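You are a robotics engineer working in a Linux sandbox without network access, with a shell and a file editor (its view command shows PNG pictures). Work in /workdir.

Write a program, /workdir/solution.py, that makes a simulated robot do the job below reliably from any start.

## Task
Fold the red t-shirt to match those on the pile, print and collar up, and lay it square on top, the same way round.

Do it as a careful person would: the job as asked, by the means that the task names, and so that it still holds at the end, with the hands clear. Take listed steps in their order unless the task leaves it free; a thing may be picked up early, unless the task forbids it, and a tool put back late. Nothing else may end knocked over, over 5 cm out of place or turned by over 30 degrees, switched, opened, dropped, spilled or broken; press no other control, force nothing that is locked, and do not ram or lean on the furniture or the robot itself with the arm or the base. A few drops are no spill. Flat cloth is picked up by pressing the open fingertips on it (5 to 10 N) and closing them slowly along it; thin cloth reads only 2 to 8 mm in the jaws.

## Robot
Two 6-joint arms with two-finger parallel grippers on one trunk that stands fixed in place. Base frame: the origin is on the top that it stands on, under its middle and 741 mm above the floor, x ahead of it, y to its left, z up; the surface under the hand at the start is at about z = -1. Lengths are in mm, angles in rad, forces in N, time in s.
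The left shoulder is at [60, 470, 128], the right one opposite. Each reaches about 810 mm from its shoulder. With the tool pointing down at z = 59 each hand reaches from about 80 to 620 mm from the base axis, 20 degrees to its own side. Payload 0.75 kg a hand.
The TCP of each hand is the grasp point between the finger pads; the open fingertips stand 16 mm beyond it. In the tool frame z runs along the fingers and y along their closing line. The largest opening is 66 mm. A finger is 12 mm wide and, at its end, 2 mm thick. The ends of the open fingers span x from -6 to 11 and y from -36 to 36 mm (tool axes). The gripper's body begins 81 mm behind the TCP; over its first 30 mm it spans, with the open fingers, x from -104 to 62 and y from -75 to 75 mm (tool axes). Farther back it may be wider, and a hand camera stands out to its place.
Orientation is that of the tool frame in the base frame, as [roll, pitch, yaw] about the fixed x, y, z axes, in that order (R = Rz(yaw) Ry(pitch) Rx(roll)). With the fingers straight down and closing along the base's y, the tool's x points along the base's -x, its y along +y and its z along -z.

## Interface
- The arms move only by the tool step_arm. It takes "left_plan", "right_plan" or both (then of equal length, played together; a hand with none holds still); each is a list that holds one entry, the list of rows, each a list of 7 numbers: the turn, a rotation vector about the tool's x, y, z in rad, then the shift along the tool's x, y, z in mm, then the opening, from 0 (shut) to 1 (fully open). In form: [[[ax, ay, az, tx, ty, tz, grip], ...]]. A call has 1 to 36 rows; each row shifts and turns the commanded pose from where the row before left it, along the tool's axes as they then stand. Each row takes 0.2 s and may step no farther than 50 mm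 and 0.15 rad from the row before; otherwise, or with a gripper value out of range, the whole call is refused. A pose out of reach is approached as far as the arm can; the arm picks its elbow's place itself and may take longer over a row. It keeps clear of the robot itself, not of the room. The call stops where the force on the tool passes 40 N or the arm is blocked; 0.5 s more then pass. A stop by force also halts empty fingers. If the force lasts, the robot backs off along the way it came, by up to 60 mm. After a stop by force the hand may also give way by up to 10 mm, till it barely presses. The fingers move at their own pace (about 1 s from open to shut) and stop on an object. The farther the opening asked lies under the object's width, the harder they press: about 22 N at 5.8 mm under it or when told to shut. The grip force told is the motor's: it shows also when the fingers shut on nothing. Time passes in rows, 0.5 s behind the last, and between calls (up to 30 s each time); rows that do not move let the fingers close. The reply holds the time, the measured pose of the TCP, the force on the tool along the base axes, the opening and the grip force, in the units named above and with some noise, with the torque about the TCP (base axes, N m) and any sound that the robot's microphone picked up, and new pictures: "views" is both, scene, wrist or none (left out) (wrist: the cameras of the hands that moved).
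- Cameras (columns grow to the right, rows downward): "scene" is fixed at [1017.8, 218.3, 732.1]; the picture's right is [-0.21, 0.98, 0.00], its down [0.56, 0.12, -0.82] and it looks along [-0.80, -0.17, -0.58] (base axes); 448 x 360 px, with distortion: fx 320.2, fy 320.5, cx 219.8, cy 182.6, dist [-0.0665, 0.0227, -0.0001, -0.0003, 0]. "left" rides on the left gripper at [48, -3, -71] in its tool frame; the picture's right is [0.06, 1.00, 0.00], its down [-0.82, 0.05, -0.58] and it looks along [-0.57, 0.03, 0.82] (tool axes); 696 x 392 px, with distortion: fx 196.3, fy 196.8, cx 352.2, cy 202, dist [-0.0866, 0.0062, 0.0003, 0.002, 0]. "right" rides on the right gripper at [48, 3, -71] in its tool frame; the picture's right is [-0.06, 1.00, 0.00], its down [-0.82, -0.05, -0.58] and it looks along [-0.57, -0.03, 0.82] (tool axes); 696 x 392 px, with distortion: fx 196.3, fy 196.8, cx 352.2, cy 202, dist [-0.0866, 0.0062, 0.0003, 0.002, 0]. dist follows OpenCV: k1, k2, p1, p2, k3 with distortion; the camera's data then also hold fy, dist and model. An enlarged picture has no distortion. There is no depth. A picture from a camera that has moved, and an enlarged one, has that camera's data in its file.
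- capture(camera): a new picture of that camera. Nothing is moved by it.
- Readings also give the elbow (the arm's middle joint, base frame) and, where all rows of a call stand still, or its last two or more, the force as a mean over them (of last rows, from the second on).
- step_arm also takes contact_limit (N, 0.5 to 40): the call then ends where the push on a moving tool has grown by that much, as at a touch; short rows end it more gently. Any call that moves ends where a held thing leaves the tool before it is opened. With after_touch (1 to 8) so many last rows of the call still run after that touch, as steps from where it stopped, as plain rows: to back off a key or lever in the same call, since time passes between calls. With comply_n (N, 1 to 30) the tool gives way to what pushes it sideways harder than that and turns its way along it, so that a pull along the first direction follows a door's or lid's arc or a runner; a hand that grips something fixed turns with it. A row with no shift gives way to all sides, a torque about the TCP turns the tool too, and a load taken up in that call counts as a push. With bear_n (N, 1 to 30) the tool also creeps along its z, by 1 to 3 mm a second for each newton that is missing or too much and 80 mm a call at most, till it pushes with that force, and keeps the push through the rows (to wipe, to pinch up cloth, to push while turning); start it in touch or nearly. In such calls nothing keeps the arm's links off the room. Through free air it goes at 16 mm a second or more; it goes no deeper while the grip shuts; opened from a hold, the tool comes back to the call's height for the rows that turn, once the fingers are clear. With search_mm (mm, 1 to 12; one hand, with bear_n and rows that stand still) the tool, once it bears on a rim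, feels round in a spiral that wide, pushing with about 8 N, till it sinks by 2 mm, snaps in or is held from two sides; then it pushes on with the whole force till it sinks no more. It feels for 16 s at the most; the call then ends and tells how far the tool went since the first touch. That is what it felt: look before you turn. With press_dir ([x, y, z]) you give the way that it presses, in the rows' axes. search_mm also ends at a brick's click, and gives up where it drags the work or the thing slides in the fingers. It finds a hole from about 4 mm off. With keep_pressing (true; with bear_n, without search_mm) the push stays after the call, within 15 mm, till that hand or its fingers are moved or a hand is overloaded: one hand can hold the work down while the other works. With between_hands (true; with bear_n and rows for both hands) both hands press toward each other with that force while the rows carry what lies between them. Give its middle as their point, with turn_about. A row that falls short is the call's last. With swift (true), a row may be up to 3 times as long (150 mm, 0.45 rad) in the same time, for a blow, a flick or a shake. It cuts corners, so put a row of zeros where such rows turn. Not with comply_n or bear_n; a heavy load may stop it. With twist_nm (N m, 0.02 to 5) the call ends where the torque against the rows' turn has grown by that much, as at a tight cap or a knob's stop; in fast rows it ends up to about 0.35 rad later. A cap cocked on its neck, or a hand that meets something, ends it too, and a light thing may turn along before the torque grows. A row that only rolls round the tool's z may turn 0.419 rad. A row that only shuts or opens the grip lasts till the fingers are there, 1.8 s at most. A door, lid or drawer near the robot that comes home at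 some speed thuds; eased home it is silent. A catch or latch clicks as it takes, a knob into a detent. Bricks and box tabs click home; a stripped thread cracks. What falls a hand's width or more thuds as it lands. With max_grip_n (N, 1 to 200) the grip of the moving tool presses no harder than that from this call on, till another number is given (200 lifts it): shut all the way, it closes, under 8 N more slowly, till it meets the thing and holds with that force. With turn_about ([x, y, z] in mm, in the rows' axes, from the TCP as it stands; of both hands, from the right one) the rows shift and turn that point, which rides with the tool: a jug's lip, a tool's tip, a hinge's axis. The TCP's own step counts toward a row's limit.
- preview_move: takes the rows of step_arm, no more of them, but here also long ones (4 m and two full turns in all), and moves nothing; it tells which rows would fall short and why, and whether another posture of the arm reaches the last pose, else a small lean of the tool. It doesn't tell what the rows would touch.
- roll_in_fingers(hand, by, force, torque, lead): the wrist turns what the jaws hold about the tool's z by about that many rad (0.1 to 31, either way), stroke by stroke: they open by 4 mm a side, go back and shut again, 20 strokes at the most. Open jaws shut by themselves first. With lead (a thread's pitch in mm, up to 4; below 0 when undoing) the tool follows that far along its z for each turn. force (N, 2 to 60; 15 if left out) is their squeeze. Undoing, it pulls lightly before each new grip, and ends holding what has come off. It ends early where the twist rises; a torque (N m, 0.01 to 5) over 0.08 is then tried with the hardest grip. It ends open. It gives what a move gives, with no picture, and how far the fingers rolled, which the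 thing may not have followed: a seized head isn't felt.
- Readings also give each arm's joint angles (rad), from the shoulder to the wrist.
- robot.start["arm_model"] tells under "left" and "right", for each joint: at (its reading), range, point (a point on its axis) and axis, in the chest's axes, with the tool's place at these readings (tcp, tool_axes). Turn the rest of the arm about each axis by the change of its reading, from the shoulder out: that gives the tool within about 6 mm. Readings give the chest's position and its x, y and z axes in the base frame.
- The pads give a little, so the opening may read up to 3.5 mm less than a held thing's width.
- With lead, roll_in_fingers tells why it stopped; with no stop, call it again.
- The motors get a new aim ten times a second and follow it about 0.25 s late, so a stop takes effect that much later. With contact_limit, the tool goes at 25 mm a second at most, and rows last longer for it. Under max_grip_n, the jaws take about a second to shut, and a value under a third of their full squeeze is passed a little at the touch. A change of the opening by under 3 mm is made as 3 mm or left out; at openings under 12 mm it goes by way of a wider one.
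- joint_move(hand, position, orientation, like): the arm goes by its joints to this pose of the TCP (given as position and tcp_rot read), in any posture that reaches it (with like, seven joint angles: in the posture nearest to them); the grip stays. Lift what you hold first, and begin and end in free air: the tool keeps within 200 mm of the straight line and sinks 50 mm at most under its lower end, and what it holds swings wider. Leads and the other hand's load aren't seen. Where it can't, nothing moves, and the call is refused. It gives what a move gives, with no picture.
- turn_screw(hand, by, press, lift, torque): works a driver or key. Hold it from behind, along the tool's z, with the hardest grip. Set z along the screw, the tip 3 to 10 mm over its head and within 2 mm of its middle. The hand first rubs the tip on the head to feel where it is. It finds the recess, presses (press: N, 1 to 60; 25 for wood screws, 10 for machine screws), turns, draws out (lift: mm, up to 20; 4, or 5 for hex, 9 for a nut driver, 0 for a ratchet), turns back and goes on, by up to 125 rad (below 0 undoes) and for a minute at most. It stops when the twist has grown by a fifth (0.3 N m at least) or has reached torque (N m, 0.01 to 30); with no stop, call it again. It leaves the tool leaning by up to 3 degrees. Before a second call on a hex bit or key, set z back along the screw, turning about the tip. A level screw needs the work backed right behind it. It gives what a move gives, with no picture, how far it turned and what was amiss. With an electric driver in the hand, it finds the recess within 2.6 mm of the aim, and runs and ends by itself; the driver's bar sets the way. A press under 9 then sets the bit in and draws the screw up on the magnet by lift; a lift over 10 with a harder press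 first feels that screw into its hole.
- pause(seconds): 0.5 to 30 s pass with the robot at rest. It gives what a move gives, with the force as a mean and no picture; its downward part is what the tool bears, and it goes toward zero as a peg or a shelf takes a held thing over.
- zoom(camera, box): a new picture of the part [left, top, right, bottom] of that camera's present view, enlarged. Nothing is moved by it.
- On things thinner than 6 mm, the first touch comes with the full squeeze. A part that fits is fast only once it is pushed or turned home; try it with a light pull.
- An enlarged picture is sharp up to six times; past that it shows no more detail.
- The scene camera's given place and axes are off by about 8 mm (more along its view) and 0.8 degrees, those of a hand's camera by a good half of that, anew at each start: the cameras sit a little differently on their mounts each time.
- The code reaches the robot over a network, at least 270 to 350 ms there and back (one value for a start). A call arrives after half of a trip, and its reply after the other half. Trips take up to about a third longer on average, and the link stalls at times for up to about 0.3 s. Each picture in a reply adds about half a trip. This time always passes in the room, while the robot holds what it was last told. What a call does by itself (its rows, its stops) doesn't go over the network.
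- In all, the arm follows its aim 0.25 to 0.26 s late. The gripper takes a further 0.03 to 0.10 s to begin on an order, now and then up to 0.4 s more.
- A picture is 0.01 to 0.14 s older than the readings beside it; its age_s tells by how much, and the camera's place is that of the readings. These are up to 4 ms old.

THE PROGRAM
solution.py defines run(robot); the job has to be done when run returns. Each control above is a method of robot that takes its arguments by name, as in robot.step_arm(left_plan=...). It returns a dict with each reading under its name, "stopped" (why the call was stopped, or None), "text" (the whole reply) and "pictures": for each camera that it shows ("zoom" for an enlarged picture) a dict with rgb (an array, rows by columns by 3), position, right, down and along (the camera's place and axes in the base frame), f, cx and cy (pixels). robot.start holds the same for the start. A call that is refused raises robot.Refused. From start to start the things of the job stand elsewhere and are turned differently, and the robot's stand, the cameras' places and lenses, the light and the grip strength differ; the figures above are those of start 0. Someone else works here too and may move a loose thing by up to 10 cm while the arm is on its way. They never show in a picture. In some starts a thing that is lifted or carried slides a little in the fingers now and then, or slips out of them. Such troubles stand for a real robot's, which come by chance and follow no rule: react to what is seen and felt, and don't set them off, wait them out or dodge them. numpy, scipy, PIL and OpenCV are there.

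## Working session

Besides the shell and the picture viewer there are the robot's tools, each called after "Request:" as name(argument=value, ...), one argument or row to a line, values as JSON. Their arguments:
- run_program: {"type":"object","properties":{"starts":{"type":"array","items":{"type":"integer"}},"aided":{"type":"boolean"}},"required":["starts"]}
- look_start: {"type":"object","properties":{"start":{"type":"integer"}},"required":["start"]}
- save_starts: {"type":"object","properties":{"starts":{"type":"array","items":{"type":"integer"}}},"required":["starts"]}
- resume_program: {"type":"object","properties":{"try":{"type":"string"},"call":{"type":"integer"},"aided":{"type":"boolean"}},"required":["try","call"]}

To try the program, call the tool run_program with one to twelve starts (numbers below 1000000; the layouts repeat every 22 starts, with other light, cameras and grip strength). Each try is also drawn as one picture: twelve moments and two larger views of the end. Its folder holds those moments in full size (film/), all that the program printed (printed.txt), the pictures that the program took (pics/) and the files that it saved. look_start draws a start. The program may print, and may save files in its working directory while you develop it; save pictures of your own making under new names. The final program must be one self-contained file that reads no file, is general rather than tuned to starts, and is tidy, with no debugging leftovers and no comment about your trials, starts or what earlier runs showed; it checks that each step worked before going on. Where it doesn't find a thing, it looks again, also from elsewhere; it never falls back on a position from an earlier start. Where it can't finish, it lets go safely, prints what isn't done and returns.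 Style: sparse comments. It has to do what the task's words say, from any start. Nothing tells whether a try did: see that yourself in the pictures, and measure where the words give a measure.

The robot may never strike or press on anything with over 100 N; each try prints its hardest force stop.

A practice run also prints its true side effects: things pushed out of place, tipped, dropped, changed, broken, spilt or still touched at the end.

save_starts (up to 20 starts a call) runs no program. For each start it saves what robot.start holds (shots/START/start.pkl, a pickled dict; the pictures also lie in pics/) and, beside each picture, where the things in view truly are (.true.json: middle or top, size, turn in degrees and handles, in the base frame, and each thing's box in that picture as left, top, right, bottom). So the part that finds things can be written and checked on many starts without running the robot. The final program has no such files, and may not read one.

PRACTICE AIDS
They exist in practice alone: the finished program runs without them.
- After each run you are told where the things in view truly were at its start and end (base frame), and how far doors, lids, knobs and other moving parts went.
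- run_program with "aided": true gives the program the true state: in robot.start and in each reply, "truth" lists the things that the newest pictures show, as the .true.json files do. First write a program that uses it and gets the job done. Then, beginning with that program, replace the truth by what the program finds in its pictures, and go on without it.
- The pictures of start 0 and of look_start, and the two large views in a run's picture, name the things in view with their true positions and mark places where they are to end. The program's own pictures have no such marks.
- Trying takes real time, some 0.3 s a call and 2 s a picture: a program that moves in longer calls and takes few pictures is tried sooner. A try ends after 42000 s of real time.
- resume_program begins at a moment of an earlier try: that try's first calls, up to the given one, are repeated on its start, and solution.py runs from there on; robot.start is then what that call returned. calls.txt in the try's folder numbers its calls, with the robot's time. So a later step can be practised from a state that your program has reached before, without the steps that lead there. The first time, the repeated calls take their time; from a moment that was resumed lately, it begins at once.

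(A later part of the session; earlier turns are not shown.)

```bash
cd /workdir && cat src/c_work.py src/d_job.py
```

```text
# ---------------------------------------------------------------- looking and handling

# Poses of the left hand as x, y, z, yaw and lean; the right hand mirrors them.
SURVEY = [(250, 440, 270, 0, 0), (250, 300, 280, -0.7, 0), (350, 200, 400, 0, 0.6), (330, 150, 190, 0, 0),
          (330, 150, 190, 1.6, 0), (330, 400, 190, 1.6, 0), (250, 300, 280, 1.05, 0), (490, 320, 190, 0, 0)]
OVERVIEW = [(420, 280, 280, 0, 0), (210, 280, 290, 0, 0), (300, 200, 410, 2.1, 0.6)]
HOVER = 125.0


class Grip:
    """A place to pinch, the direction in which the fingers should close, and by how much that may be missed."""

    def __init__(self, point, closing, leeway, opening=0.85):
        self.point, self.closing, self.leeway, self.opening = point, closing, leeway, opening


class Bench:
    """The arms, and what they know of the table, the pile and the shirt."""

    def __init__(self, robot):
        self.robot, self.arms = robot, Arms(robot)
        self.errors, self.level = np.zeros(30), -4.0
        self.pile = self.mask = None
        self.yaws = {}

    def pictures(self):
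        return [View(c, self.arms.reply).correct(self.errors) for c in self.arms.reply["pictures"]]

    def tour(self, poses):
        views = []
        for x, y, z, yaw, lean in poses:
            points = {h: [x, y * SIDE[h], z] for h in HANDS}
            self.arms.travel({h: np.array([*p, yaw * SIDE[h], *lean * heading(bearing(h, p)), 1]) for h, p in points.items()},
                             views="both" if (x, y, z, yaw, lean) == poses[-1] else "wrist")
            views += self.pictures()
        return views

    def survey(self):
        views = self.tour(SURVEY + OVERVIEW)
        self.errors, self.level = calibrate(views)
        self.arms.set_offsets({"left": self.errors[:6], "right": self.errors[12:18]})
        self.table = find_table(views, self.level)
        dbg_keep("calibration", (self.errors, self.level, vars(self.table)))  #D
        self.interpret(views)
        self.feel_table()

    def feel_table(self):
        """Sets the fingertips gently on a bare spot, to learn at what height each hand reads the table."""
        spots = {}
        for h in HANDS:
            ring = SHOULDER[h][:2] + np.concatenate([r * heading(np.linspace(-1.5, 1.5, 41)).T for r in (290, 350, 410)])
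            room = np.min([self.room(ring), -sample(depth_in(self.mask), ring), 190 - abs(ring[:, 1] * SIDE[h] - 330) / 1.5], axis=0)
            spots[h] = np.array([*ring[room.argmax()], self.level, 0, 0, 0, 0.6])
        self.arms.travel(self.over(spots, HOVER))
        self.arms.run([{h: shifted(s, (0, 0, 14)) for h, s in spots.items()} | {"step": 25},
                       {h: shifted(s, (0, 0, -12)) for h, s in spots.items()} | {"step": 1.5}], contact_limit=25)
        felt = {h: np.clip(self.arms.measured(h)[2], self.level - 9, self.level + 3) for h in HANDS}
        dbg("felt", {h: round(z - self.level, 1) for h, z in felt.items()})  #D
        self.floor = np.mean(list(felt.values()))
        self.arms.move(self.over(spots, HOVER))

    def look(self):
        self.interpret(self.tour(OVERVIEW))

    def interpret(self, views):
        self.views = views
        cloth, self.ink = cloth_map(views, self.level + 6)
        for blob in blobs(cloth, 30000):
            top = folded_top(views, blob, self.level) if blob.sum() * CELL ** 2 < 90000 else None
            if top and top.height > self.level + 25:
                self.set_pile(top)
        if self.pile is None:
            raise Setback("no pile in view")
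        rest = blobs(morph(cloth & (self.pile.distance(GRID) > 12), cv2.MORPH_OPEN, 8), 12000)
        if not rest:
            raise Setback("no shirt in view")
        self.mask = rest[0]
        dbg("look", _n[0], "area", self.mask.sum() * CELL ** 2, "pile", self.pile.centre.round(), np.degrees(self.pile.angle).round(), round(self.pile.width), round(self.pile.length), round(self.pile.height - self.level))  #D
        dbg_map("look", views, self.level + 6, [self.mask], [self.pile, self.table], [t[0] for t in tips(self.mask)])  #D

    def set_pile(self, pile):
        self.pile = pile
        steps = np.linspace(-0.45, 0.45, 6)
        spots = pile.place(np.array(list(itertools.product(steps * pile.width, steps * pile.length))))
        self.arms.obstacles = np.r_[POLE_BALLS, [[*p, pile.height - 30, 28] for p in spots]]

    def room(self, points):
        """How far points lie from the table's edge, the pile and the robot."""
        bases = [np.linalg.norm(points - SHOULDER[h][:2], axis=-1) - 95 for h in HANDS]
        return np.min([-self.table.distance(points), self.pile.distance(points) - 20,
                       np.linalg.norm(points, axis=-1) - 60, *bases], axis=0)

    def pinches(self, hand, grip):
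        """States that set both fingertips down at a grip, each with a cost."""
        ahead = bearing(hand, grip.point)
        for turn in np.radians(np.arange(0, 360, 15)):
            skew = abs(wrap(2 * turn)) / 2
            yaw = ahead + wrap(grip.closing + np.pi / 2 + turn - ahead)
            away = heading(yaw) * np.sign(np.cos(yaw - ahead) * (np.linalg.norm(grip.point - SHOULDER[hand][:2]) - 350))
            for lean in np.arange(0, 0.85, 0.05) if skew <= grip.leeway else ():
                state = np.array([*grip.point, self.floor, yaw, *lean * away, grip.opening])
                if inverse(hand, shifted(state, (0, 0, 22)), 1) is not None and self.arms.fits({hand: state}):
                    yield 0.6 * skew / max(grip.leeway, 0.1) + 2 * lean, state
                    break

    def holding(self, points, yaws=None, **pace):
        """A stop for shut hands, with heights above the table."""
        yaws = yaws or self.yaws
        ceiling = {h: 235 + 1.3 * np.linalg.norm(p[:2] - SHOULDER[h][:2]) for h, p in points.items()}
        return {h: reaching(h, [*p[:2], min(p[2] + self.floor, ceiling[h])], yaws[h], 0) for h, p in points.items()} | pace

    def plan(self, grips, turns, route):
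        """The cheapest pinch from which the hands can turn by turns and follow route(yaws): (cost, states), or None."""
        options = []
        for combination in itertools.product(*(list(self.pinches(h, g)) for h, g in grips.items())):
            states = {h: state for h, (_, state) in zip(grips, combination)}
            outward = [SIDE[h] * (s[3] + turns[h]) for h, s in states.items()]
            twist = sum(max(abs(a + 0.9) - 2.6, 0) + 0.05 * abs(a - 1.2) for a in outward)
            options.append((sum(cost for cost, _ in combination) + twist, states))
        idle = {h: self.aside(h) for h in HANDS if h not in grips}
        for cost, states in [o for o in sorted(options, key=lambda o: o[0]) if self.arms.fits(idle | o[1])][:25]:
            try:
                stops = [self.over(states, 60)] + route({h: s[3] + turns[h] for h, s in states.items()})
                if self.arms.is_free([self.over(states, HOVER)], idle | states) and self.arms.is_free(stops, idle | states):
                    return cost, states
            except Setback:
                pass
        return None

    @staticmethod
    def aside(hand):
        return reaching(hand, [260, 480 * SIDE[hand], 290], 0, 1)

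    @staticmethod
    def over(states, height, opening=None):
        return {h: reaching(h, s[:3] + (0, 0, height), s[3], s[6] if opening is None else opening) for h, s in states.items()}

    def pinch(self, states, turns):
        arms = self.arms
        arms.travel({h: self.aside(h) for h in HANDS} | self.over(states, HOVER), views="wrist")
        dbg_map("hover", self.pictures(), self.level + 6, [self.mask], [s[:2] + np.outer([-1, 1], 33 * s[6] * heading(s[3] + np.pi / 2)) for s in states.values()])  #D
        arms.move(self.over(states, 45), {h: shifted(s, (0, 0, 14)) for h, s in states.items()} | {"step": 16})
        down = {}
        for h, s in states.items():
            lag = arms.state[h] - arms.measured(h)
            press = 3 + 7 * (np.linalg.norm(s[:2] - SHOULDER[h][:2]) / 600) ** 2
            down[h] = shifted(s, (*0.7 * lag[:2].clip(-8, 8), -press))
        arms.move(down | {"rows": 6}, {h: shifted(s, opening=0) for h, s in down.items()})
        self.yaws = {h: s[3] + turns[h] for h, s in states.items()}
        self.check_hold()
        return self.over(states, 60, 0)

    def check_hold(self):
        for h in self.yaws:
            if self.arms.width(h) < 0.6:
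                raise Setback(f"the {h} hand holds no cloth")

    def carry(self, *stops, **options):
        self.arms.move(*stops, **options)
        self.check_hold()

    def let_go(self):
        states = {h: shifted(self.arms.state[h], opening=0.6) for h in self.yaws}
        self.yaws = {}
        self.arms.move(states, self.over(states, HOVER))
# ---------------------------------------------------------------- the steps of the job

BODY_WIDTH, BODY_LENGTH, SLEEVE_REACH = 345.0, 465.0, 90.0
BITE, BITE_OPENING = 34.0, 0.7


def edge_grip(point, outward, leeway=0.3):
    """One finger comes down beside the edge, and the other a bite inside it."""
    return Grip(point - outward * (BITE - BITE_OPENING * JAWS / 2), angle_of(outward), leeway, BITE_OPENING)


def tip_grip(tip):
    return Grip(tip[0] - 20 * tip[1], angle_of(tip[1]) + np.pi / 2, 0.8, 0.9)


class Job(Bench):
    @property
    def hands(self):
        """The hand on the pile's side, which takes the hem, and the other one."""
        return HANDS if self.pile.centre[1] > 0 else HANDS[::-1]

    def tip_pairs(self):
        """Pairs of tips for the left and right hand. Sleeves and hem corners lie far apart and away from the print."""
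        ink = sum(cloth_map(self.views, self.level + z)[1] for z in (10, 25, 40)) * morph(self.mask, cv2.MORPH_DILATE, 10)
        near_print = cv2.GaussianBlur(ink, (0, 0), 45 / CELL)
        near_print /= near_print.max() + 1e-3

        def merit(pair):
            left, right = pair
            apart = left[0] - right[0]
            return (np.linalg.norm(apart) + 20 * unit(apart)[1] - 300 * (left[2] + right[2])
                    - 200 * sample(near_print, [left[0], right[0]]).sum())

        pairs = [p for p in itertools.permutations(tips(self.mask), 2) if unit(p[0][0] - p[1][0])[1] > -0.3]
        dbg("pairs", [(round(merit(p)), p[0][0].round().tolist(), p[1][0].round().tolist()) for p in sorted(pairs, key=merit, reverse=True)[:3]])  #D
        return [dict(zip(HANDS, p)) for p in sorted(pairs, key=merit, reverse=True)]

    def lane(self):
        """The middle of a free lane beside the pile, and how far out the shirt may be laid in it."""
        toward_pile = SIDE[self.hands[0]]
        border = np.array([[190, 190], [260, 190], [330, 190], [400, 230], [470, 250]]) * [1, toward_pile]
        y = next((y for y in toward_pile * np.arange(-220, -330, -10) if self.pile.distance(border + [0, y]).min() > 25),
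                 -330 * toward_pile)
        far = next((x for x in range(500, 380, -5) if self.table.distance(np.array([[x, y - 200], [x, y + 200]])).max() < -35), 380)
        return y, far

    def shake_out(self, pair):
        """Lifts the shirt by two tips, one after the other so that it falls open, and lays it down."""
        y, far = self.lane()

        def line(x, z, span, yaws, tilt=0.0):
            offset = span / 2 * np.array([0, np.cos(tilt), -SIDE[self.hands[0]] * np.sin(tilt)])
            return self.holding({h: (x, y, z) + SIDE[h] * offset for h in HANDS}, yaws)

        grips = {h: tip_grip(tip) for h, tip in pair.items()}
        turns = {h: wrap(SIDE[h] * np.pi / 2 - angle_of(tip[1])) for h, tip in pair.items()}
        span = np.linalg.norm(grips["left"].point - grips["right"].point)
        wide = max(span, 420)

        def lift(yaws):
            return [line(330, 200, span, yaws), line(330, 370, wide, yaws, 1.0)]

        def lay(yaws):
            return [line(x, z, wide, yaws) for x, z in ((300, 470), (170, 400), (170, 310), (far - 15, 45), (far, 12))]

        plan = self.plan(grips, turns, lambda yaws: lift(yaws) + lay(yaws))
        dbg("shake_out", y, far, plan and round(plan[0], 2))  #D
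        if not plan or plan[0] > 1.5:
            return False
        self.carry(self.pinch(plan[1], turns), *lift(self.yaws))
        self.carry(*lay(self.yaws))
        self.let_go()
        return True

    def draw_in(self, pair):
        """Draws the shirt by a tip to where both hands reach it."""
        spots = GRID[::4, ::4].reshape(-1, 2)
        goal = spots[np.argmin(np.linalg.norm(spots - [290, 0], axis=1) + 5 * np.maximum(50 - self.room(spots), 0))]
        for tip in sorted(pair.values(), key=lambda t: np.linalg.norm(t[0] - goal)):
            grip = tip_grip(tip)
            hand = min(HANDS, key=lambda h: np.linalg.norm(grip.point - SHOULDER[h][:2]))
            turns = {hand: np.clip(wrap(angle_of(goal - GRID[self.mask].mean(axis=0)) - angle_of(tip[1])), -1, 1)}

            def route(yaws):
                return [self.holding({hand: (*goal, z)}, yaws, step=35) for z in (35, 8)]

            plan = self.plan({hand: grip}, turns, route)
            if plan:
                self.pinch(plan[1], turns)
                self.carry(self.over(plan[1], 25, 0), *route(self.yaws))
                self.let_go()
                return True
        return False

    def folding_place(self):
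        """Where the far side of the shirt should lie for folding: hem toward the pile, all of it within reach."""
        hem_hand, sleeve_hand = self.hands
        side = SIDE[hem_hand]
        flap = (BODY_WIDTH - self.pile.width) / 2
        border = np.r_[np.linspace([-flap, 0], [-BODY_WIDTH, 0], 8),
                       [[-flap, BODY_LENGTH], [-BODY_WIDTH, BODY_LENGTH - 40], [-BODY_WIDTH - SLEEVE_REACH, 320]]]
        reaches = [(hem_hand, [0, 20], 0, 700), (hem_hand, [-BODY_WIDTH, 20], 0, 580),
                   (sleeve_hand, [-BODY_WIDTH - 25, 370], 200, 580), (sleeve_hand, [-flap - 15, 15], 0, 620)]
        corners = GRID[::2, ::2].reshape(-1, 2)
        corners = corners[(corners[:, 0] > 400) & (abs(corners[:, 1]) < 250)]
        options = []
        for turn in np.radians(np.arange(-20, 21, 4)):
            frame = Flank([0, 0], turn - side * np.pi / 2, side)
            cost = 3 * np.maximum(12 - self.room(corners[:, None] + frame.place(border)).min(axis=1), 0) + 60 * abs(turn)
            for hand, point, least, most in reaches:
                reach = np.linalg.norm(corners + frame.place(point) - SHOULDER[hand][:2], axis=1)
                cost += (reach - reach.clip(least, most)) ** 2 / 40
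            options.append((cost.min(), Flank(corners[cost.argmin()], frame.angle, side)))
        return min(options, key=lambda o: o[0])[1]

    def flank_grips(self, flank):
        """Edge points and outward directions at the hem corner and on the upper edge of the sleeve."""
        out, up = flank.own(GRID[self.mask]).T
        cut = up[(abs(out - 30) < 8) & (up > 150)]
        top = cut.max() if flank.length > 0.8 * BODY_LENGTH else cut.min()
        return dict(zip(self.hands, [(edge_near(self.mask, flank.place([0, 24]))[0], flank.out),
                                     edge_near(self.mask, flank.place([30, top]))]))

    def turn_over(self, flank):
        """Lifts the shirt by one side, lays it across in front of the robot and folds that side in."""
        hem_hand, sleeve_hand = self.hands
        goal = self.folding_place()
        edges = self.flank_grips(flank)
        grips = {h: edge_grip(*edge, 0.55) for h, edge in edges.items()}
        turn = wrap(goal.angle - flank.angle)
        turns = {hem_hand: turn, sleeve_hand: turn + wrap(angle_of(flank.out) - angle_of(edges[sleeve_hand][1]))}
        if flank.length < 0.8 * BODY_LENGTH:
            turns[sleeve_hand] += flank.handed * np.pi
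        held = {hem_hand: np.array([-BITE, 24]), sleeve_hand: np.array([8, 355])}
        crease = -(BODY_WIDTH - self.pile.width) / 2

        def hanging(out, z, yaws, along=0.0, **pace):
            return self.holding({h: (*goal.place([out, p[1] + along]), z + p[0]) for h, p in held.items()}, yaws, **pace)

        def lift(yaws):
            near = np.linalg.norm(grips["left"].point - grips["right"].point)
            return [self.holding({h: (*g.point, 220) for h, g in grips.items()}, {h: yaws[h] - turns[h] for h in HANDS}),
                    self.holding({hem_hand: (*goal.place([-220, -30]), 400), sleeve_hand: (*goal.place([-220, max(near, 240) - 30]), 400)},
                                 {h: yaws[h] - (turns[h] - turn) / 2 for h in HANDS}),
                    hanging(-220, 480, yaws, -90)]

        def lay(yaws):
            return [hanging(-BODY_WIDTH - 85, 470, yaws, -110), hanging(-BODY_WIDTH - 85, 420, yaws, -80),
                    hanging(-BODY_WIDTH - 15, BODY_WIDTH - 10, yaws), hanging(-110, 130, yaws),
                    self.holding({h: (*goal.place(p), 30) for h, p in held.items()}, yaws)]

        def fold(yaws):
            return self.arc(goal, held, crease, yaws)

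        plan = self.plan(grips, turns, lambda yaws: lift(yaws) + lay(yaws) + fold(yaws))
        dbg("turn_over", goal.corner, np.degrees(goal.angle).round(), {h: round(t, 2) for h, t in turns.items()}, plan and (round(plan[0], 2), {h: s.round(2).tolist() for h, s in plan[1].items()}))  #D
        if not plan:
            return False
        self.carry(self.pinch(plan[1], turns), *lift(self.yaws), views="both")
        self.carry(*lay(self.yaws), views="both")
        self.carry(*fold(self.yaws), views="both")
        self.let_go()
        return True

    def arc(self, flank, held, crease, yaws):
        """Stops that swing held points of a flank over a crease that runs along it."""
        stops = []
        for angle in np.radians([50, 90, 130, 180]):
            stops.append(self.holding({h: (*flank.place([crease + (p[0] - crease) * np.cos(angle), p[1]]),
                                           16 + 0.75 * (p[0] - crease) * np.sin(angle)) for h, p in held.items()}, yaws, step=30))
        return stops
```

```bash
cd /workdir && cat src/z_dbg.py dev/build.py dev/env.py dev/fake.py dev/t3.py dev/e5.py dev/show.py
```

```text
# ======================= development only
import os, pickle, time, traceback, inspect
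_log, _t0, _n, _vf = [], time.time(), [0], [None]
np.set_printoptions(suppress=True, linewidth=200)


def dbg(*a):
    if _vf[0] is None:
        print(*a)
    else:
        print(*a, file=_vf[0], flush=True)


def dbg_move(arms, hands, n):
    o = arms.reply
    known = ("t:", "left_", "right_", "chest", "left joints allow", "right joints allow")
    who = [f.function for f in inspect.stack(0)[2:6] if f.function not in ("move", "travel", "run")][:2]
    dbg(f"[{_n[0]}] {'<'.join(who)} t={o['t']} real={time.time() - _t0:.0f} rows={n}", 
        *[l[:110] for l in o["text"].split("\n") if not l.startswith(known)],
        *[f"| {h[0]} {arms.state[h][:3].round().astype(int)} e{(arms.measured(h) - arms.state[h])[:3].round().astype(int)} F{np.round(o[h + '_force']).astype(int)} w{o[h + '_gripper_width']}" for h in hands])


def truth(name="red t-shirt"):
    for n, what, kw, o in _log[::-1]:
        for x in o.get("truth", []):
            if x["name"] == name:
                return x


def mosaic(views, height):
    acc, ws = np.zeros(GRID.shape[:2] + (3,)), np.zeros(GRID.shape[:2])
    for v in views:
        rgb, clear, one, steep = v.from_above(height, v.data["rgb"], v.clear, np.ones_like(v.grey))
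        w = ((clear > .99) + 1e-4 * (one > .99)) * np.clip(steep, 0, 1) ** 14
        acc += rgb * w[..., None]; ws += w
    return (acc / (ws[..., None] + 1e-30)).astype(np.uint8)[..., ::-1].copy()


def dbg_map(name, views, height, masks=(), lines=(), points=()):
    im = cv2.resize(mosaic(views, height), None, fx=2, fy=2, interpolation=cv2.INTER_CUBIC)
    px = lambda p: np.round(((np.asarray(p)[..., :2] - CORNER) / CELL * 2 + .5)[..., ::-1]).astype(np.int32)
    for m, col in zip(masks, [(0, 255, 0), (255, 128, 0), (255, 255, 255)]):
        cs = cv2.findContours(m.astype(np.uint8), cv2.RETR_LIST, cv2.CHAIN_APPROX_NONE)[0]
        cv2.polylines(im, [c * 2 for c in cs], True, col, 1)
    for l in lines:
        if isinstance(l, Box):
            l = l.place(np.array([[0, 1], [1, 1], [1, -1], [-1, -1], [-1, 1], [0, 1], [0, .7]]) * [l.width / 2, l.length / 2])
        cv2.polylines(im, [px(l)], True, (255, 255, 0), 1)
    for p in points:
        cv2.circle(im, tuple(map(int, px(p))), 4, (0, 255, 255), 1)
    for x in range(-100, 750, 100):
        for y in range(-700, 750, 100):
            cv2.drawMarker(im, tuple(map(int, px([x, y]))), (0, 0, 0) if x and y else (255, 0, 0), cv2.MARKER_CROSS, 5, 1)
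    if _vf[0] is not None:
        cv2.imwrite(f"m{_n[0]:03d}_{name}.jpg", im)
    return im


class _Spy:
    def __init__(self, robot):
        self.robot, self.start = robot, robot.start
        self.keep("start", {}, robot.start)

    def keep(self, what, kw, o):
        o = dict(o)
        o["pictures"] = {c: {**{k: v for k, v in p.items() if k != "rgb"}, "jpg": cv2.imencode(".png", p["rgb"][..., ::-1])[1]} for c, p in o.get("pictures", {}).items()}
        _log.append((_n[0], what, kw, o))
        with open("log.pkl", "ab") as f:
            pickle.dump(_log[-1], f)

    def __getattr__(self, what):
        if what == "Refused":
            return self.robot.Refused
        def call(**kw):
            _n[0] += 1
            o = getattr(self.robot, what)(**kw)
            self.keep(what, kw, o)
            return o
        return call


def dbg_keep(name, value):
    if _vf[0] is not None:
        with open("log.pkl", "ab") as f:
            pickle.dump((_n[0], name, value, {}), f)


_run = globals().get("run")


def run(robot):
    _vf[0] = open("verbose.txt", "w")
    try:
        (globals().get("experiment") or _run)(_Spy(robot))
    except Exception:
        dbg(traceback.format_exc())
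        print("CRASH", traceback.format_exc().splitlines()[-1][:200])
    print(f"real {time.time() - _t0:.0f} s")
import sys,re,glob
"""python3 dev/build.py [final | experiment file]"""
arg=sys.argv[1] if len(sys.argv)>1 else None
parts=[open(f).read().rstrip('\n')+'\n' for f in sorted(glob.glob('/workdir/src/[a-y]_*.py'))]
src='\n\n'.join(parts)
if arg=='final':
    src=''.join(l for l in src.splitlines(True) if not l.rstrip().endswith('#D'))
else:
    if arg: src+='\n\n'+open(arg).read()
    src+=open('/workdir/src/z_dbg.py').read()
compile(src,'solution.py','exec')
open('/workdir/solution.py','w').write(src)
print(len(src.splitlines()),'lines')
import sys,glob,pickle
sys.path.insert(0,'/workdir/dev')
for f in sorted(glob.glob('/workdir/src/*.py')):
    exec(compile(open(f).read(),f,'exec'))
from mont import mont
def load(run):
    L=[]
    with open(f'/workdir/runs/{run}/log.pkl','rb') as f:
        while True:
            try: L.append(pickle.load(f))
            except EOFError: break
    return L
def rgb(o):
    for p in o.get('pictures',{}).values():
        if 'jpg' in p: p['rgb']=cv2.imdecode(p.pop('jpg'),1)[...,::-1].copy()
    return o
"""A stand-in robot: follows rows exactly, checks their limits, replays pictures of nothing."""
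class Fake:
    class Refused(Exception): pass
    def __init__(self, start):
        self.start = start; self.t = 0; self.o = dict(start)
        self.pose = {h: (np.array(start[h + "_position"], float), Rotation.from_euler("xyz", start[h + "_tcp_rot"]).as_matrix()) for h in HANDS}
    def step_arm(self, **kw):
        o = dict(self.o, stopped=None, text="", pictures={})
        k = 3 if kw.get("swift") else 1
        for h in HANDS:
            if h + "_plan" not in kw: continue
            p, R = self.pose[h]
            for r in kw[h + "_plan"][0]:
                assert np.linalg.norm(r[:3]) <= .15 * k and np.linalg.norm(r[3:6]) <= 50 * k, r
                p = p + R @ r[3:6]; R = R @ Rotation.from_rotvec(r[:3]).as_matrix()
                q = inverse(h, state_of(h, p + 16 * R[:, 2], R, 0))
                if q is None: print("OUT OF REACH", h, p.round())
                else: m = -SIDE[h]; o[h + "_joint angles"] = list(np.insert(q * [m, 1, 1, m, 1, m], 2, 0))
            self.pose[h] = p, R; n = len(kw[h + "_plan"][0])
            o[h + "_position"] = list(p); o[h + "_tcp_rot"] = list(Rotation.from_matrix(R).as_euler("xyz")); o[h + "_gripper_width"] = max(3, r[6] * 66)
        self.t += n * .2 + .85; o["t"] = round(self.t, 1); self.o = o
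        return o
exec(open('/workdir/dev/env.py').read()); exec(open('/workdir/dev/fake.py').read())
def job(run_,ns=range(1,12)):
    L=load(run_); j=Job(Fake(L[0][3])); j.errors,j.level=[l[2] for l in L if l[1]=='calibration'][0][:2]; j.floor=j.level
    get=lambda ns:[View(c,o).correct(j.errors) for n,what,kw,o in L if n in ns and o for c in rgb(o)['pictures']]
    V=get(range(1,12)); j.table=find_table(V,j.level); j.interpret(V); j.get=get; j.L=L
    return j
if __name__=='__main__':
  dbg_move=lambda *a:None
  ims=[]
  for d in sorted(glob.glob('runs/008_*'))+sorted(glob.glob('runs/007_*')):
    j=job(d[5:]); print('==',d,[(t['centre'],t['yaw']+90) for t in j.L[11][3]['truth'] if 'fold' in t['name'] and t['centre'][2]>15]); t=time.time()
    j.feel_table(); p=j.tip_pairs()[0]
    print(j.shake_out(p) or ('draw',j.draw_in(p)), round(time.time()-t,1))
    if d[-2:] in('16','61') and '007' in d:
        j.interpret(j.get((23,24,25)))
        for f in flanks(j.mask): print(f.corner,f.angle,f.handed,f.misfit,f.width,f.length,j.turn_over(f))
    g=j.folding_place()
    ims.append(dbg_map('',j.views,j.level+6,[j.mask],[j.pile,j.table,g.place([[-70,0],[-70,465],[-345,430],[-435,330],[-345,290],[-345,0],[0,0]])],[t[0] for t in p.values()]))
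  mont(ims,'pics/a.png',4,500)
def experiment(robot):
    j = Job(robot)
    j.survey()
    holds = 0
    for k in range(4):
        F = sorted(flanks(j.mask), key=lambda f: np.linalg.norm(f.corner - [200, 0]))
        dbg("flanks", [(f.corner.round().tolist(), round(np.degrees(f.angle)), f.handed, round(f.misfit), round(f.width), round(f.length)) for f in F])
        try:
            if any(j.turn_over(f) for f in F):
                what = "side"; holds += 1
            else:
                pair = j.tip_pairs()[0]
                what = "shake" if j.shake_out(pair) else "draw" if j.draw_in(pair) else "nothing"
        except Setback as e:
            what = str(e)[:60]; dbg("SETBACK", e)
            if j.yaws: j.let_go()
        j.look()
        print(what, j.arms.reply["t"], round(j.mask.sum() * CELL ** 2), end=" | ")
        if holds >= 1 and k >= 2 or what == "nothing": break
"""python3 dev/show.py cols width run:cam:n,n,.. run:m:name,..."""
exec(open('/workdir/dev/env.py').read())
ims,labs=[],[]
for a in sys.argv[3:]:
    run_,cam,ns=a.split(':'); t,s=run_.split('_'); run_=f'{int(t):03d}_start{s}'
    if cam=='m':
        for n in ns.split(','):
            for f in sorted(glob.glob(f'/workdir/runs/{run_}/m*{n}*.jpg')):
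                ims.append(cv2.imread(f)[80:660,40:1100]); labs.append(s+' '+os.path.basename(f)[1:-4])
        continue
    for n,what,kw,o in load(run_):
        if (ns=='*' or str(n) in ns.split(',')) and cam in o.get('pictures',{}):
            ims.append(rgb(o)['pictures'][cam]['rgb'][...,::-1].copy()); labs.append(f'{s} #{n} t={o["t"]}')
mont(ims,'/workdir/pics/a.png',int(sys.argv[1]),int(sys.argv[2]),labs)
```

```bash
cd /workdir && cat dev/mont.py && ls runs/007_start16 runs/008_start111 && time python3 dev/t3.py 2>&1 | tail -80
```

```text
import sys,cv2,numpy as np,glob,os
def mont(files,out,cols=4,w=448,labels=None):
    ims=[]
    for i,f in enumerate(files):
        m=cv2.imread(f) if isinstance(f,str) else f
        m=cv2.resize(m,(w,int(m.shape[0]*w/m.shape[1])),interpolation=cv2.INTER_AREA if m.shape[1]>w else cv2.INTER_CUBIC)
        t=labels[i] if labels else ((f.split('/')[-3][4:]+' '+os.path.basename(f)[:-4]) if isinstance(f,str) else '')
        cv2.putText(m,t,(3,14),0,0.45,(0,0,0),3);cv2.putText(m,t,(3,14),0,0.45,(0,255,255),1)
        ims.append(m)
    rows=[]
    for i in range(0,len(ims),cols):
        r=ims[i:i+cols]; h=max(m.shape[0] for m in r)
        r=[np.pad(m,((0,h-m.shape[0]),(0,0),(0,0))) for m in r]+[np.zeros((h,w,3),np.uint8)]*(cols-len(r))
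        rows.append(np.hstack(r))
    cv2.imwrite(out,np.vstack(rows))
if __name__=='__main__':
    mont(sys.argv[4:],sys.argv[1],int(sys.argv[2]),int(sys.argv[3]))
runs/007_start16:
calls.txt
film
film.png
log.pkl
m011_look.jpg
m012_hover.jpg
m025_look.jpg
pics
printed.txt
solution.py
verbose.txt

runs/008_start111:
calls.txt
film
film.png
log.pkl
m011_look.jpg
pics
printed.txt
solution.py
verbose.txt
shake_out -260 480 2.31
('draw', True) 1.6
look 0 area 28850.0 pile [192. 261.] -153.0 205 222 38
== runs/008_start116 [([192.0, 259.0, 26.0], 208.0)]
felt {'left': np.float64(-9.0), 'right': np.float64(-9.0)}
pairs [(46, [288.0, -52.0], [395.0, -250.0]), (19, [202.0, -102.0], [395.0, -250.0]), (-41, [288.0, -52.0], [402.0, -172.0])]
shake_out -220 475 0.14
True 1.7
look 0 area 27243.75 pile [355. 222.] -164.0 202 224 36
== runs/008_start117 [([357.0, 224.0, 23.0], 197.0)]
felt {'left': np.float64(-9.0), 'right': np.float64(-9.0)}
pairs [(49, [375.0, -110.0], [372.0, -330.0]), (20, [252.0, -125.0], [372.0, -330.0]), (-39, [252.0, -125.0], [418.0, -258.0])]
shake_out -220 500 1.44
True 1.7
look 0 area 28331.25 pile [ 212. -262.] -15.0 205 224 36
== runs/008_start119 [([219.0, -259.0, 27.0], -14.0)]
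felt {'left': np.float64(-9.0), 'right': np.float64(-9.0)}
pairs [(24, [22.0, 245.0], [108.0, 48.0]), (7, [22.0, 245.0], [222.0, 112.0]), (-42, [12.0, 162.0], [222.0, 112.0])]
shake_out 220 500 0.54
True 1.8
look 0 area 27768.75 pile [322. 454.] 180.0 205 223 38
== runs/008_start121 []
felt {'left': np.float64(-9.0), 'right': np.float64(-9.0)}
pairs [(33, [300.0, 42.0], [435.0, -130.0]), (-4, [215.0, -50.0], [435.0, -130.0]), (-48, [300.0, 42.0], [430.0, -58.0])]
shake_out -220 500 0.04
True 1.8
look 0 area 28087.5 pile [352. 446.] 175.0 209 224 38
== runs/008_start122 []
felt {'left': np.float64(-9.0), 'right': np.float64(-9.0)}
pairs [(30, [370.0, 82.0], [412.0, -135.0]), (-8, [252.0, 38.0], [412.0, -135.0]), (-46, [370.0, 82.0], [445.0, -60.0])]
shake_out -220 500 0.04
True 1.7
look 0 area 26068.75 pile [ 199. -198.] -33.0 202 212 34
== runs/008_start123 [([209.0, -202.0, 24.0], -35.0)]
felt {'left': np.float64(-9.0), 'right': np.float64(-9.0)}
pairs [(31, [112.0, 292.0], [160.0, 82.0]), (-26, [112.0, 292.0], [270.0, 130.0]), (-53, [85.0, 222.0], [160.0, 82.0])]
shake_out 220 500 0.34
True 1.8
look 0 area 27150.0 pile [295. 276.] -165.0 205 228 34
== runs/008_start128 [([294.0, 278.0, 24.0], 197.0)]
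felt {'left': np.float64(-9.0), 'right': np.float64(-9.0)}
pairs [(52, [420.0, -142.0], [472.0, -355.0]), (33, [300.0, -192.0], [472.0, -355.0]), (-20, [300.0, -192.0], [498.0, -280.0])]
shake_out -220 500 1.94
('draw', True) 1.8
look 0 area 27787.5 pile [276. 197.] -152.0 204 200 36
== runs/008_start129 [([285.0, 202.0, 26.0], 210.0)]
felt {'left': np.float64(-9.0), 'right': np.float64(-9.0)}
pairs [(45, [268.0, -148.0], [332.0, -360.0]), (-1, [155.0, -205.0], [332.0, -360.0]), (-33, [325.0, -198.0], [332.0, -360.0])]
shake_out -220 475 0.94
True 1.8
look 0 area 28237.5 pile [225. 198.] 149.0 204 225 36
== runs/007_start14 [([230.0, 196.0, 22.0], 150.0)]
felt {'left': np.float64(-9.0), 'right': np.float64(-9.0)}
pairs [(32, [190.0, -70.0], [342.0, -225.0]), (-28, [112.0, -175.0], [342.0, -225.0]), (-36, [342.0, -225.0], [112.0, -175.0])]
shake_out -220 455 0.16
True 1.9
look 0 area 27237.5 pile [351. 289.] 154.0 204 224 36
== runs/007_start16 [([349.0, 290.0, 27.0], 157.0)]
felt {'left': np.float64(-9.0), 'right': np.float64(-9.0)}
pairs [(44, [402.0, -65.0], [482.0, -268.0]), (13, [292.0, -128.0], [482.0, -268.0]), (-39, [292.0, -128.0], [498.0, -182.0])]
shake_out -220 500 0.84
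True 1.7
look 0 area 109150.0 pile [351. 290.] 155.0 206 224 36
turn_over [405. 100.] -90.0 {'left': np.float64(-1.67), 'right': np.float64(0.75)} None
[189.11976933 -17.85739809] 0.10183342577375255 1 1.4418168 339.0776928360882 296.8968959507589 False
look 0 area 29893.75 pile [261. 221.] -174.0 205 225 36
== runs/007_start5 [([262.0, 222.0, 28.0], 187.0)]
felt {'left': np.float64(-9.0), 'right': np.float64(-9.0)}
pairs [(32, [232.0, -122.0], [395.0, -270.0]), (-2, [160.0, -212.0], [395.0, -270.0]), (-11, [395.0, -270.0], [160.0, -212.0])]
shake_out -220 485 0.76
True 1.7
look 0 area 27056.25 pile [334. 327.] 155.0 206 223 34
== runs/007_start61 [([337.0, 330.0, 24.0], 157.0)]
felt {'left': np.float64(-9.0), 'right': np.float64(-9.0)}
pairs [(49, [308.0, 10.0], [292.0, -210.0]), (-13, [185.0, 0.0], [292.0, -210.0]), (-41, [342.0, -58.0], [292.0, -210.0])]
shake_out -220 460 0.04
True 1.8
look 0 area 93643.75 pile [334. 328.] 155.0 204 222 34
turn_over [405. 100.] -90.0 {'left': np.float64(-1.63), 'right': np.float64(0.61)} None
[186.00380686  19.39809709] 0.057157091479953195 1 2.4182472 333.3375243291228 271.478983941084 False
real	2m12.431s
user	2m3.637s
sys	0m17.561s
```

View /workdir/pics/a.png

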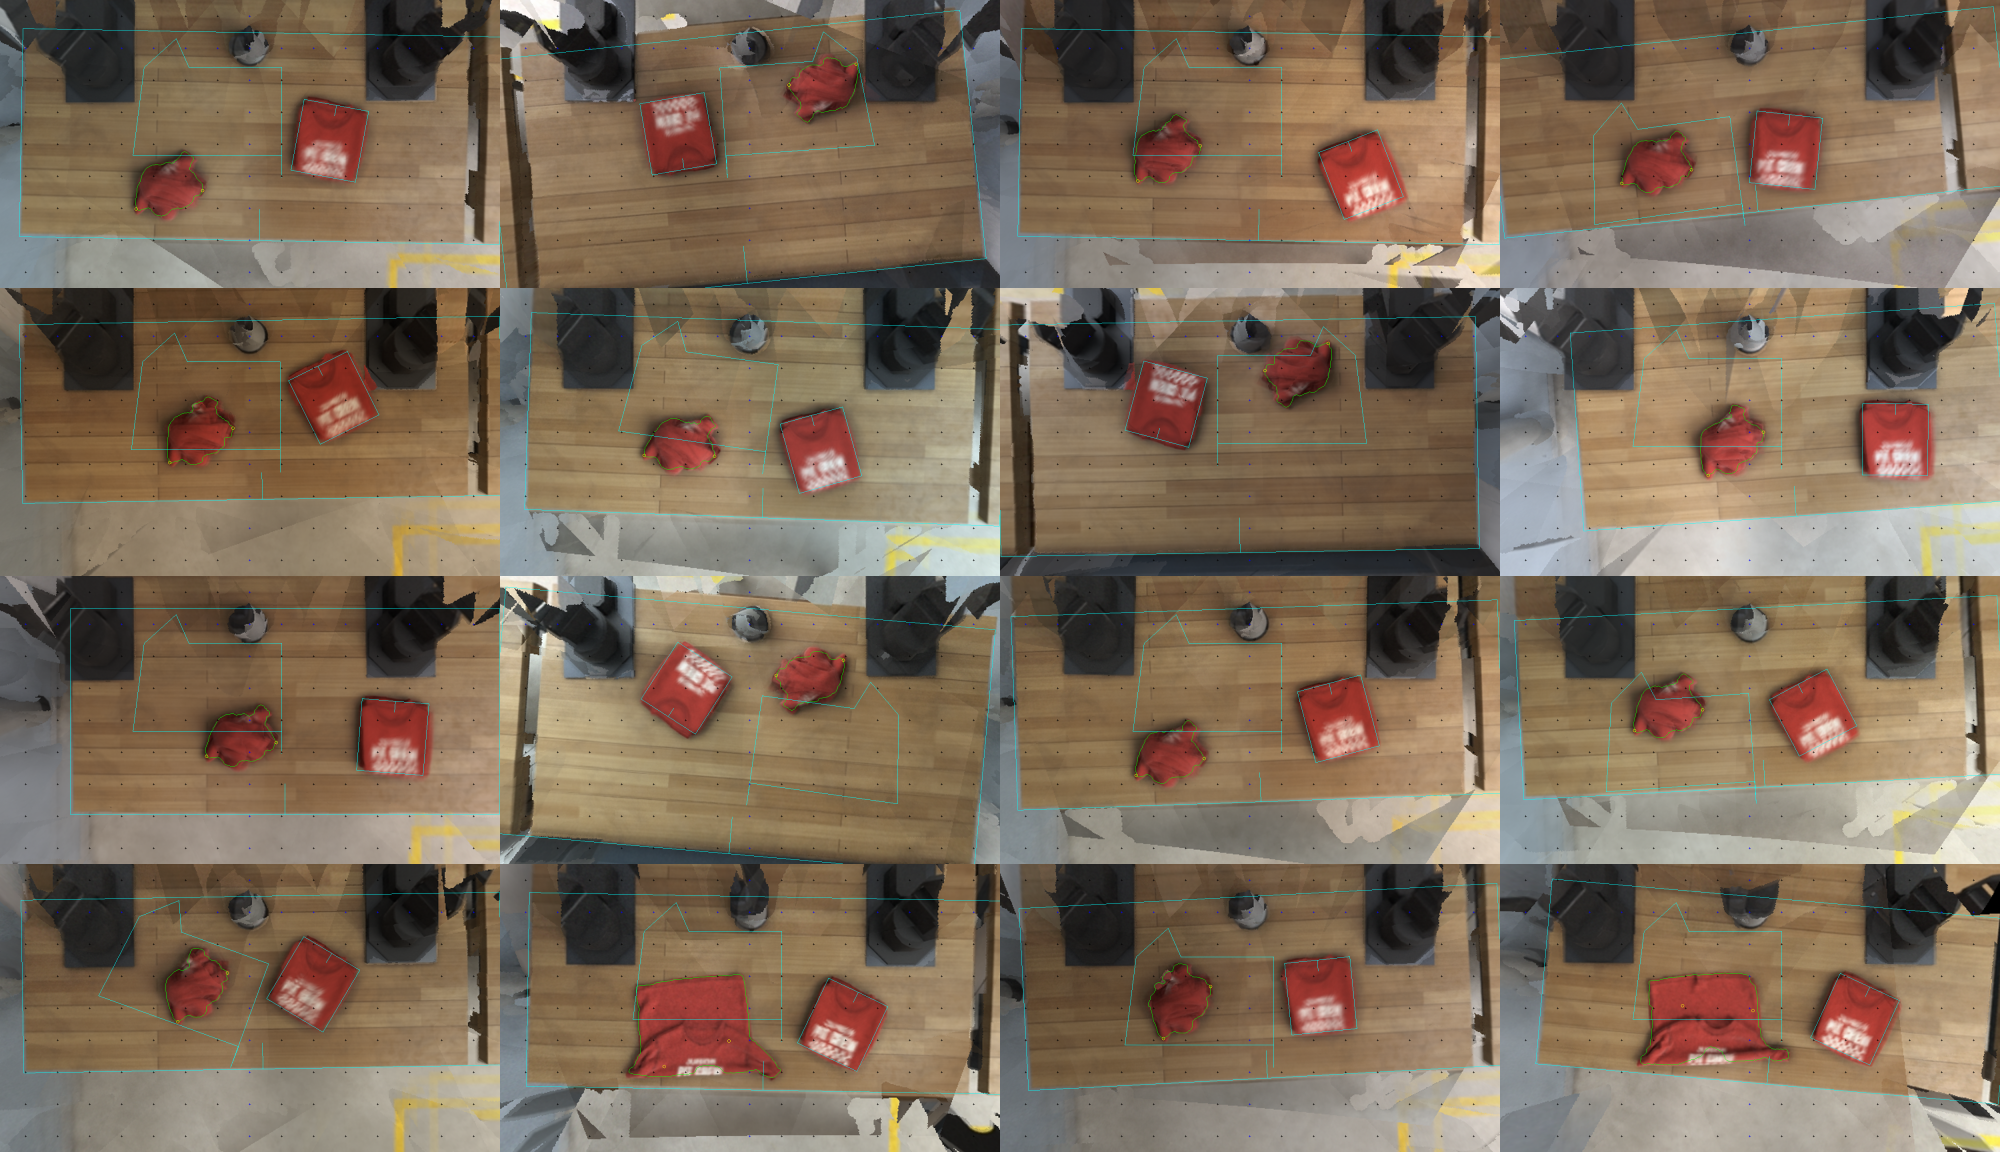

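```bash
cd /workdir && python3 dev/show.py 2 900 7_16:m:25_look 7_61:m:25_look 7_16:scene:16,25 && cp pics/a.png pics/b.png; cat runs/007_start16/verbose.txt | cut -c1-220
```

```text
[1] tour<survey t=1.5 real=2 rows=4  | l [250 440 270] e[4 0 2] F[3 0 2] w65.9 | r [ 250 -440  270] e[1 0 1] F[2 1 3] w65.9
[2] tour<survey t=3.9 real=5 rows=6  | l [250 300 280] e[-3  2 -2] F[-4  2 -3] w65.9 | r [ 250 -300  280] e[ 0 -4 -1] F[-2 -1 -2] w65.9
[3] tour<survey t=6.5 real=8 rows=7  | l [350 200 400] e[-3  1 -5] F[-2  3 -4] w65.9 | r [ 350 -200  400] e[-1 -3 -2] F[-2 -3 -3] w65.9
[4] tour<survey t=8.7 real=10 rows=5  | l [330 150 190] e[ 2  2 -1] F[-3  2 -1] w65.9 | r [ 330 -150  190] e[ 4 -3  2] F[0 0 1] w65.9
[5] tour<survey t=12.3 real=14 rows=12  | l [330 150 190] e[ 0  1 -3] F[-3  4 -2] w65.9 | r [ 330 -150  190] e[ 1 -2 -1] F[-4 -5 -3] w65.9
[6] tour<survey t=14.7 real=17 rows=6  | l [330 400 190] e[2 2 1] F[ 4 -1  2] w65.9 | r [ 330 -400  190] e[ 1  0 -2] F[4 0 2] w65.9
[7] tour<survey t=17.0 real=20 rows=5  | l [250 300 280] e[1 1 1] F[-1  1 -2] w65.9 | r [ 250 -300  280] e[ 0  0 -1] F[-1 -2 -2] w65.9
[8] tour<survey t=19.8 real=23 rows=8  | l [490 320 190] e[-3  1  0] F[-6  2 -3] w65.9 | r [ 490 -320  190] e[-1 -1 -1] F[-5 -2 -4] w65.9
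[9] tour<survey t=21.6 real=25 rows=3  | l [420 280 280] e[  1  -2 -11] F[ 1  0 -2] w65.9 | r [ 420 -280  280] e[  4   1 -10] F[ 2  0 -2] w65.9
[10] tour<survey t=23.8 real=28 rows=5  | l [210 280 290] e[ 2 -3 -1] F[ 1 -3  2] w65.9 | r [ 210 -280  290] e[1 2 1] F[2 4 2] w65.9
[11] tour<survey t=28.4 real=32 rows=17  | l [300 200 410] e[-2 -1 -2] F[-1  1 -2] w65.9 | r [ 300 -200  410] e[-3 -1 -1] F[-1 -3 -3] w65.9
calibration 3682 [1.1 1.8 3.6] -3.7
calibration 3868 [0.9 1.6 2.7] -3.6
calibration 3783 [0.9 1.6 2.6] -3.7
look 11 area 27237.5 pile [351. 289.] 154.0 204 224 36
pair 47 [402.5 -65. ] [ 482.5 -267.5] 0.32 0.29 [0.05 0.  ]
pair 30 [ 292.5 -127.5] [ 482.5 -267.5] 0.27 0.29 [0.35 0.  ]
pair -22 [ 292.5 -127.5] [ 497.5 -182.5] 0.27 0.36 [0.35 0.01]
pair -44 [402.5 -65. ] [ 497.5 -182.5] 0.32 0.36 [0.05 0.01]
plan (np.float64(0.9370796326794897), {'left': array([401.51982498, -84.97596698,  -3.6914201 ,   1.52176794,  -0.02205394,  -0.44945926,   0.9       ]), 'right': array([ 466.28221129, -255.79601225,   -3.6914201 ,   -0.
[12] pinch<experiment t=42.8 real=61 rows=12  | l [402 -85 121] e[ 2  4 -7] F[-5  8 -1] w60.0 | r [ 466 -256  121] e[-3 -1  0] F[-5 -3 -3] w60.0
[13] pinch<experiment t=44.9 real=69 rows=3  | l [402 -85  18] e[ 4  2 -6] F[-7  8  0] w57.0 | r [ 466 -256   18] e[1 0 3] F[1 1 3] w60.0
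[14] pinch<experiment t=51.7 real=198 rows=5  | l [399 -87 -11] e[-3 -8 10] F[-7  6  8] w6.4 | r [ 465 -256  -11] e[2 0 6] F[-4 -2  6] w4.3
[15] carry<experiment t=55.6 real=290 rows=15  | l [300  50 466] e[  0 -10 -15] F[ 0  0 -4] w5.9 | r [ 300 -350  466] e[-3  1  0] F[-1  0 -4] w4.2
[16] experiment<<module> t=57.0 real=321 rows=2 stopped in row 1 (left hand): the force on the tool changed by as much as was asked; the commanded pose now lies on the row's line, as far along as the tool got stopped in 
[17] carry<experiment t=60.9 real=400 rows=13  | l [300  75 516] e[  2  -5 -10] F[ 0  0 -2] w5.9 | r [ 300 -375  516] e[-3  3 -2] F[-2  0 -7] w4.2
[18] carry<experiment t=64.7 real=480 rows=10  | l [330  75 496] e[ 1 -3 -8] F[-1 -4 -4] w4.2 | r [ 330 -375  496] e[ 2  3 -2] F[3 2 5] w3.5
[19] carry<experiment t=67.7 real=556 rows=8  | l [330 -28 187] e[-3 -3  6] F[-5  6  0] w4.2 | r [ 330 -272  566] e[ 3  6 -8] F[ 0  0 -8] w3.8
[20] carry<experiment t=70.8 real=633 rows=8  | l [300  75 496] e[  1  -7 -10] F[ 2 -1 -3] w4.2 | r [ 300 -375  496] e[3 4 0] F[3 3 6] w3.5
[21] carry<experiment t=76.0 real=732 rows=19  | l [490  75  11] e[-2 -4  0] F[0 1 2] w4.2 | r [ 490 -375   11] e[-3  4 -2] F[-4  1  1] w3.5
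[22] let_go<experiment t=78.0 real=754 rows=4  | l [490  75 136] e[  0   0 -20] F[ 1 -2 -3] w40.2 | r [ 490 -375  136] e[  0  -1 -13] F[ 1  0 -3] w39.7
[23] tour<look t=81.2 real=762 rows=12  | l [420 280 280] e[ 4 -3 -8] F[ 6 -4  2] w64.2 | r [ 420 -280  280] e[ 2  1 -8] F[-2 -1 -4] w64.2
[24] tour<look t=83.4 real=764 rows=5  | l [210 280 290] e[ 4 -1 -1] F[ 2 -3  2] w64.2 | r [ 210 -280  290] e[ 2  4 -4] F[2 2 2] w64.2
[25] tour<look t=88.1 real=768 rows=17  | l [300 200 410] e[-2  2 -1] F[-3  3 -3] w64.2 | r [ 300 -200  410] e[ 0  0 -4] F[-3 -3 -5] w64.2
look 25 area 108875.0 pile [351. 290.] 155.0 206 224 36
```

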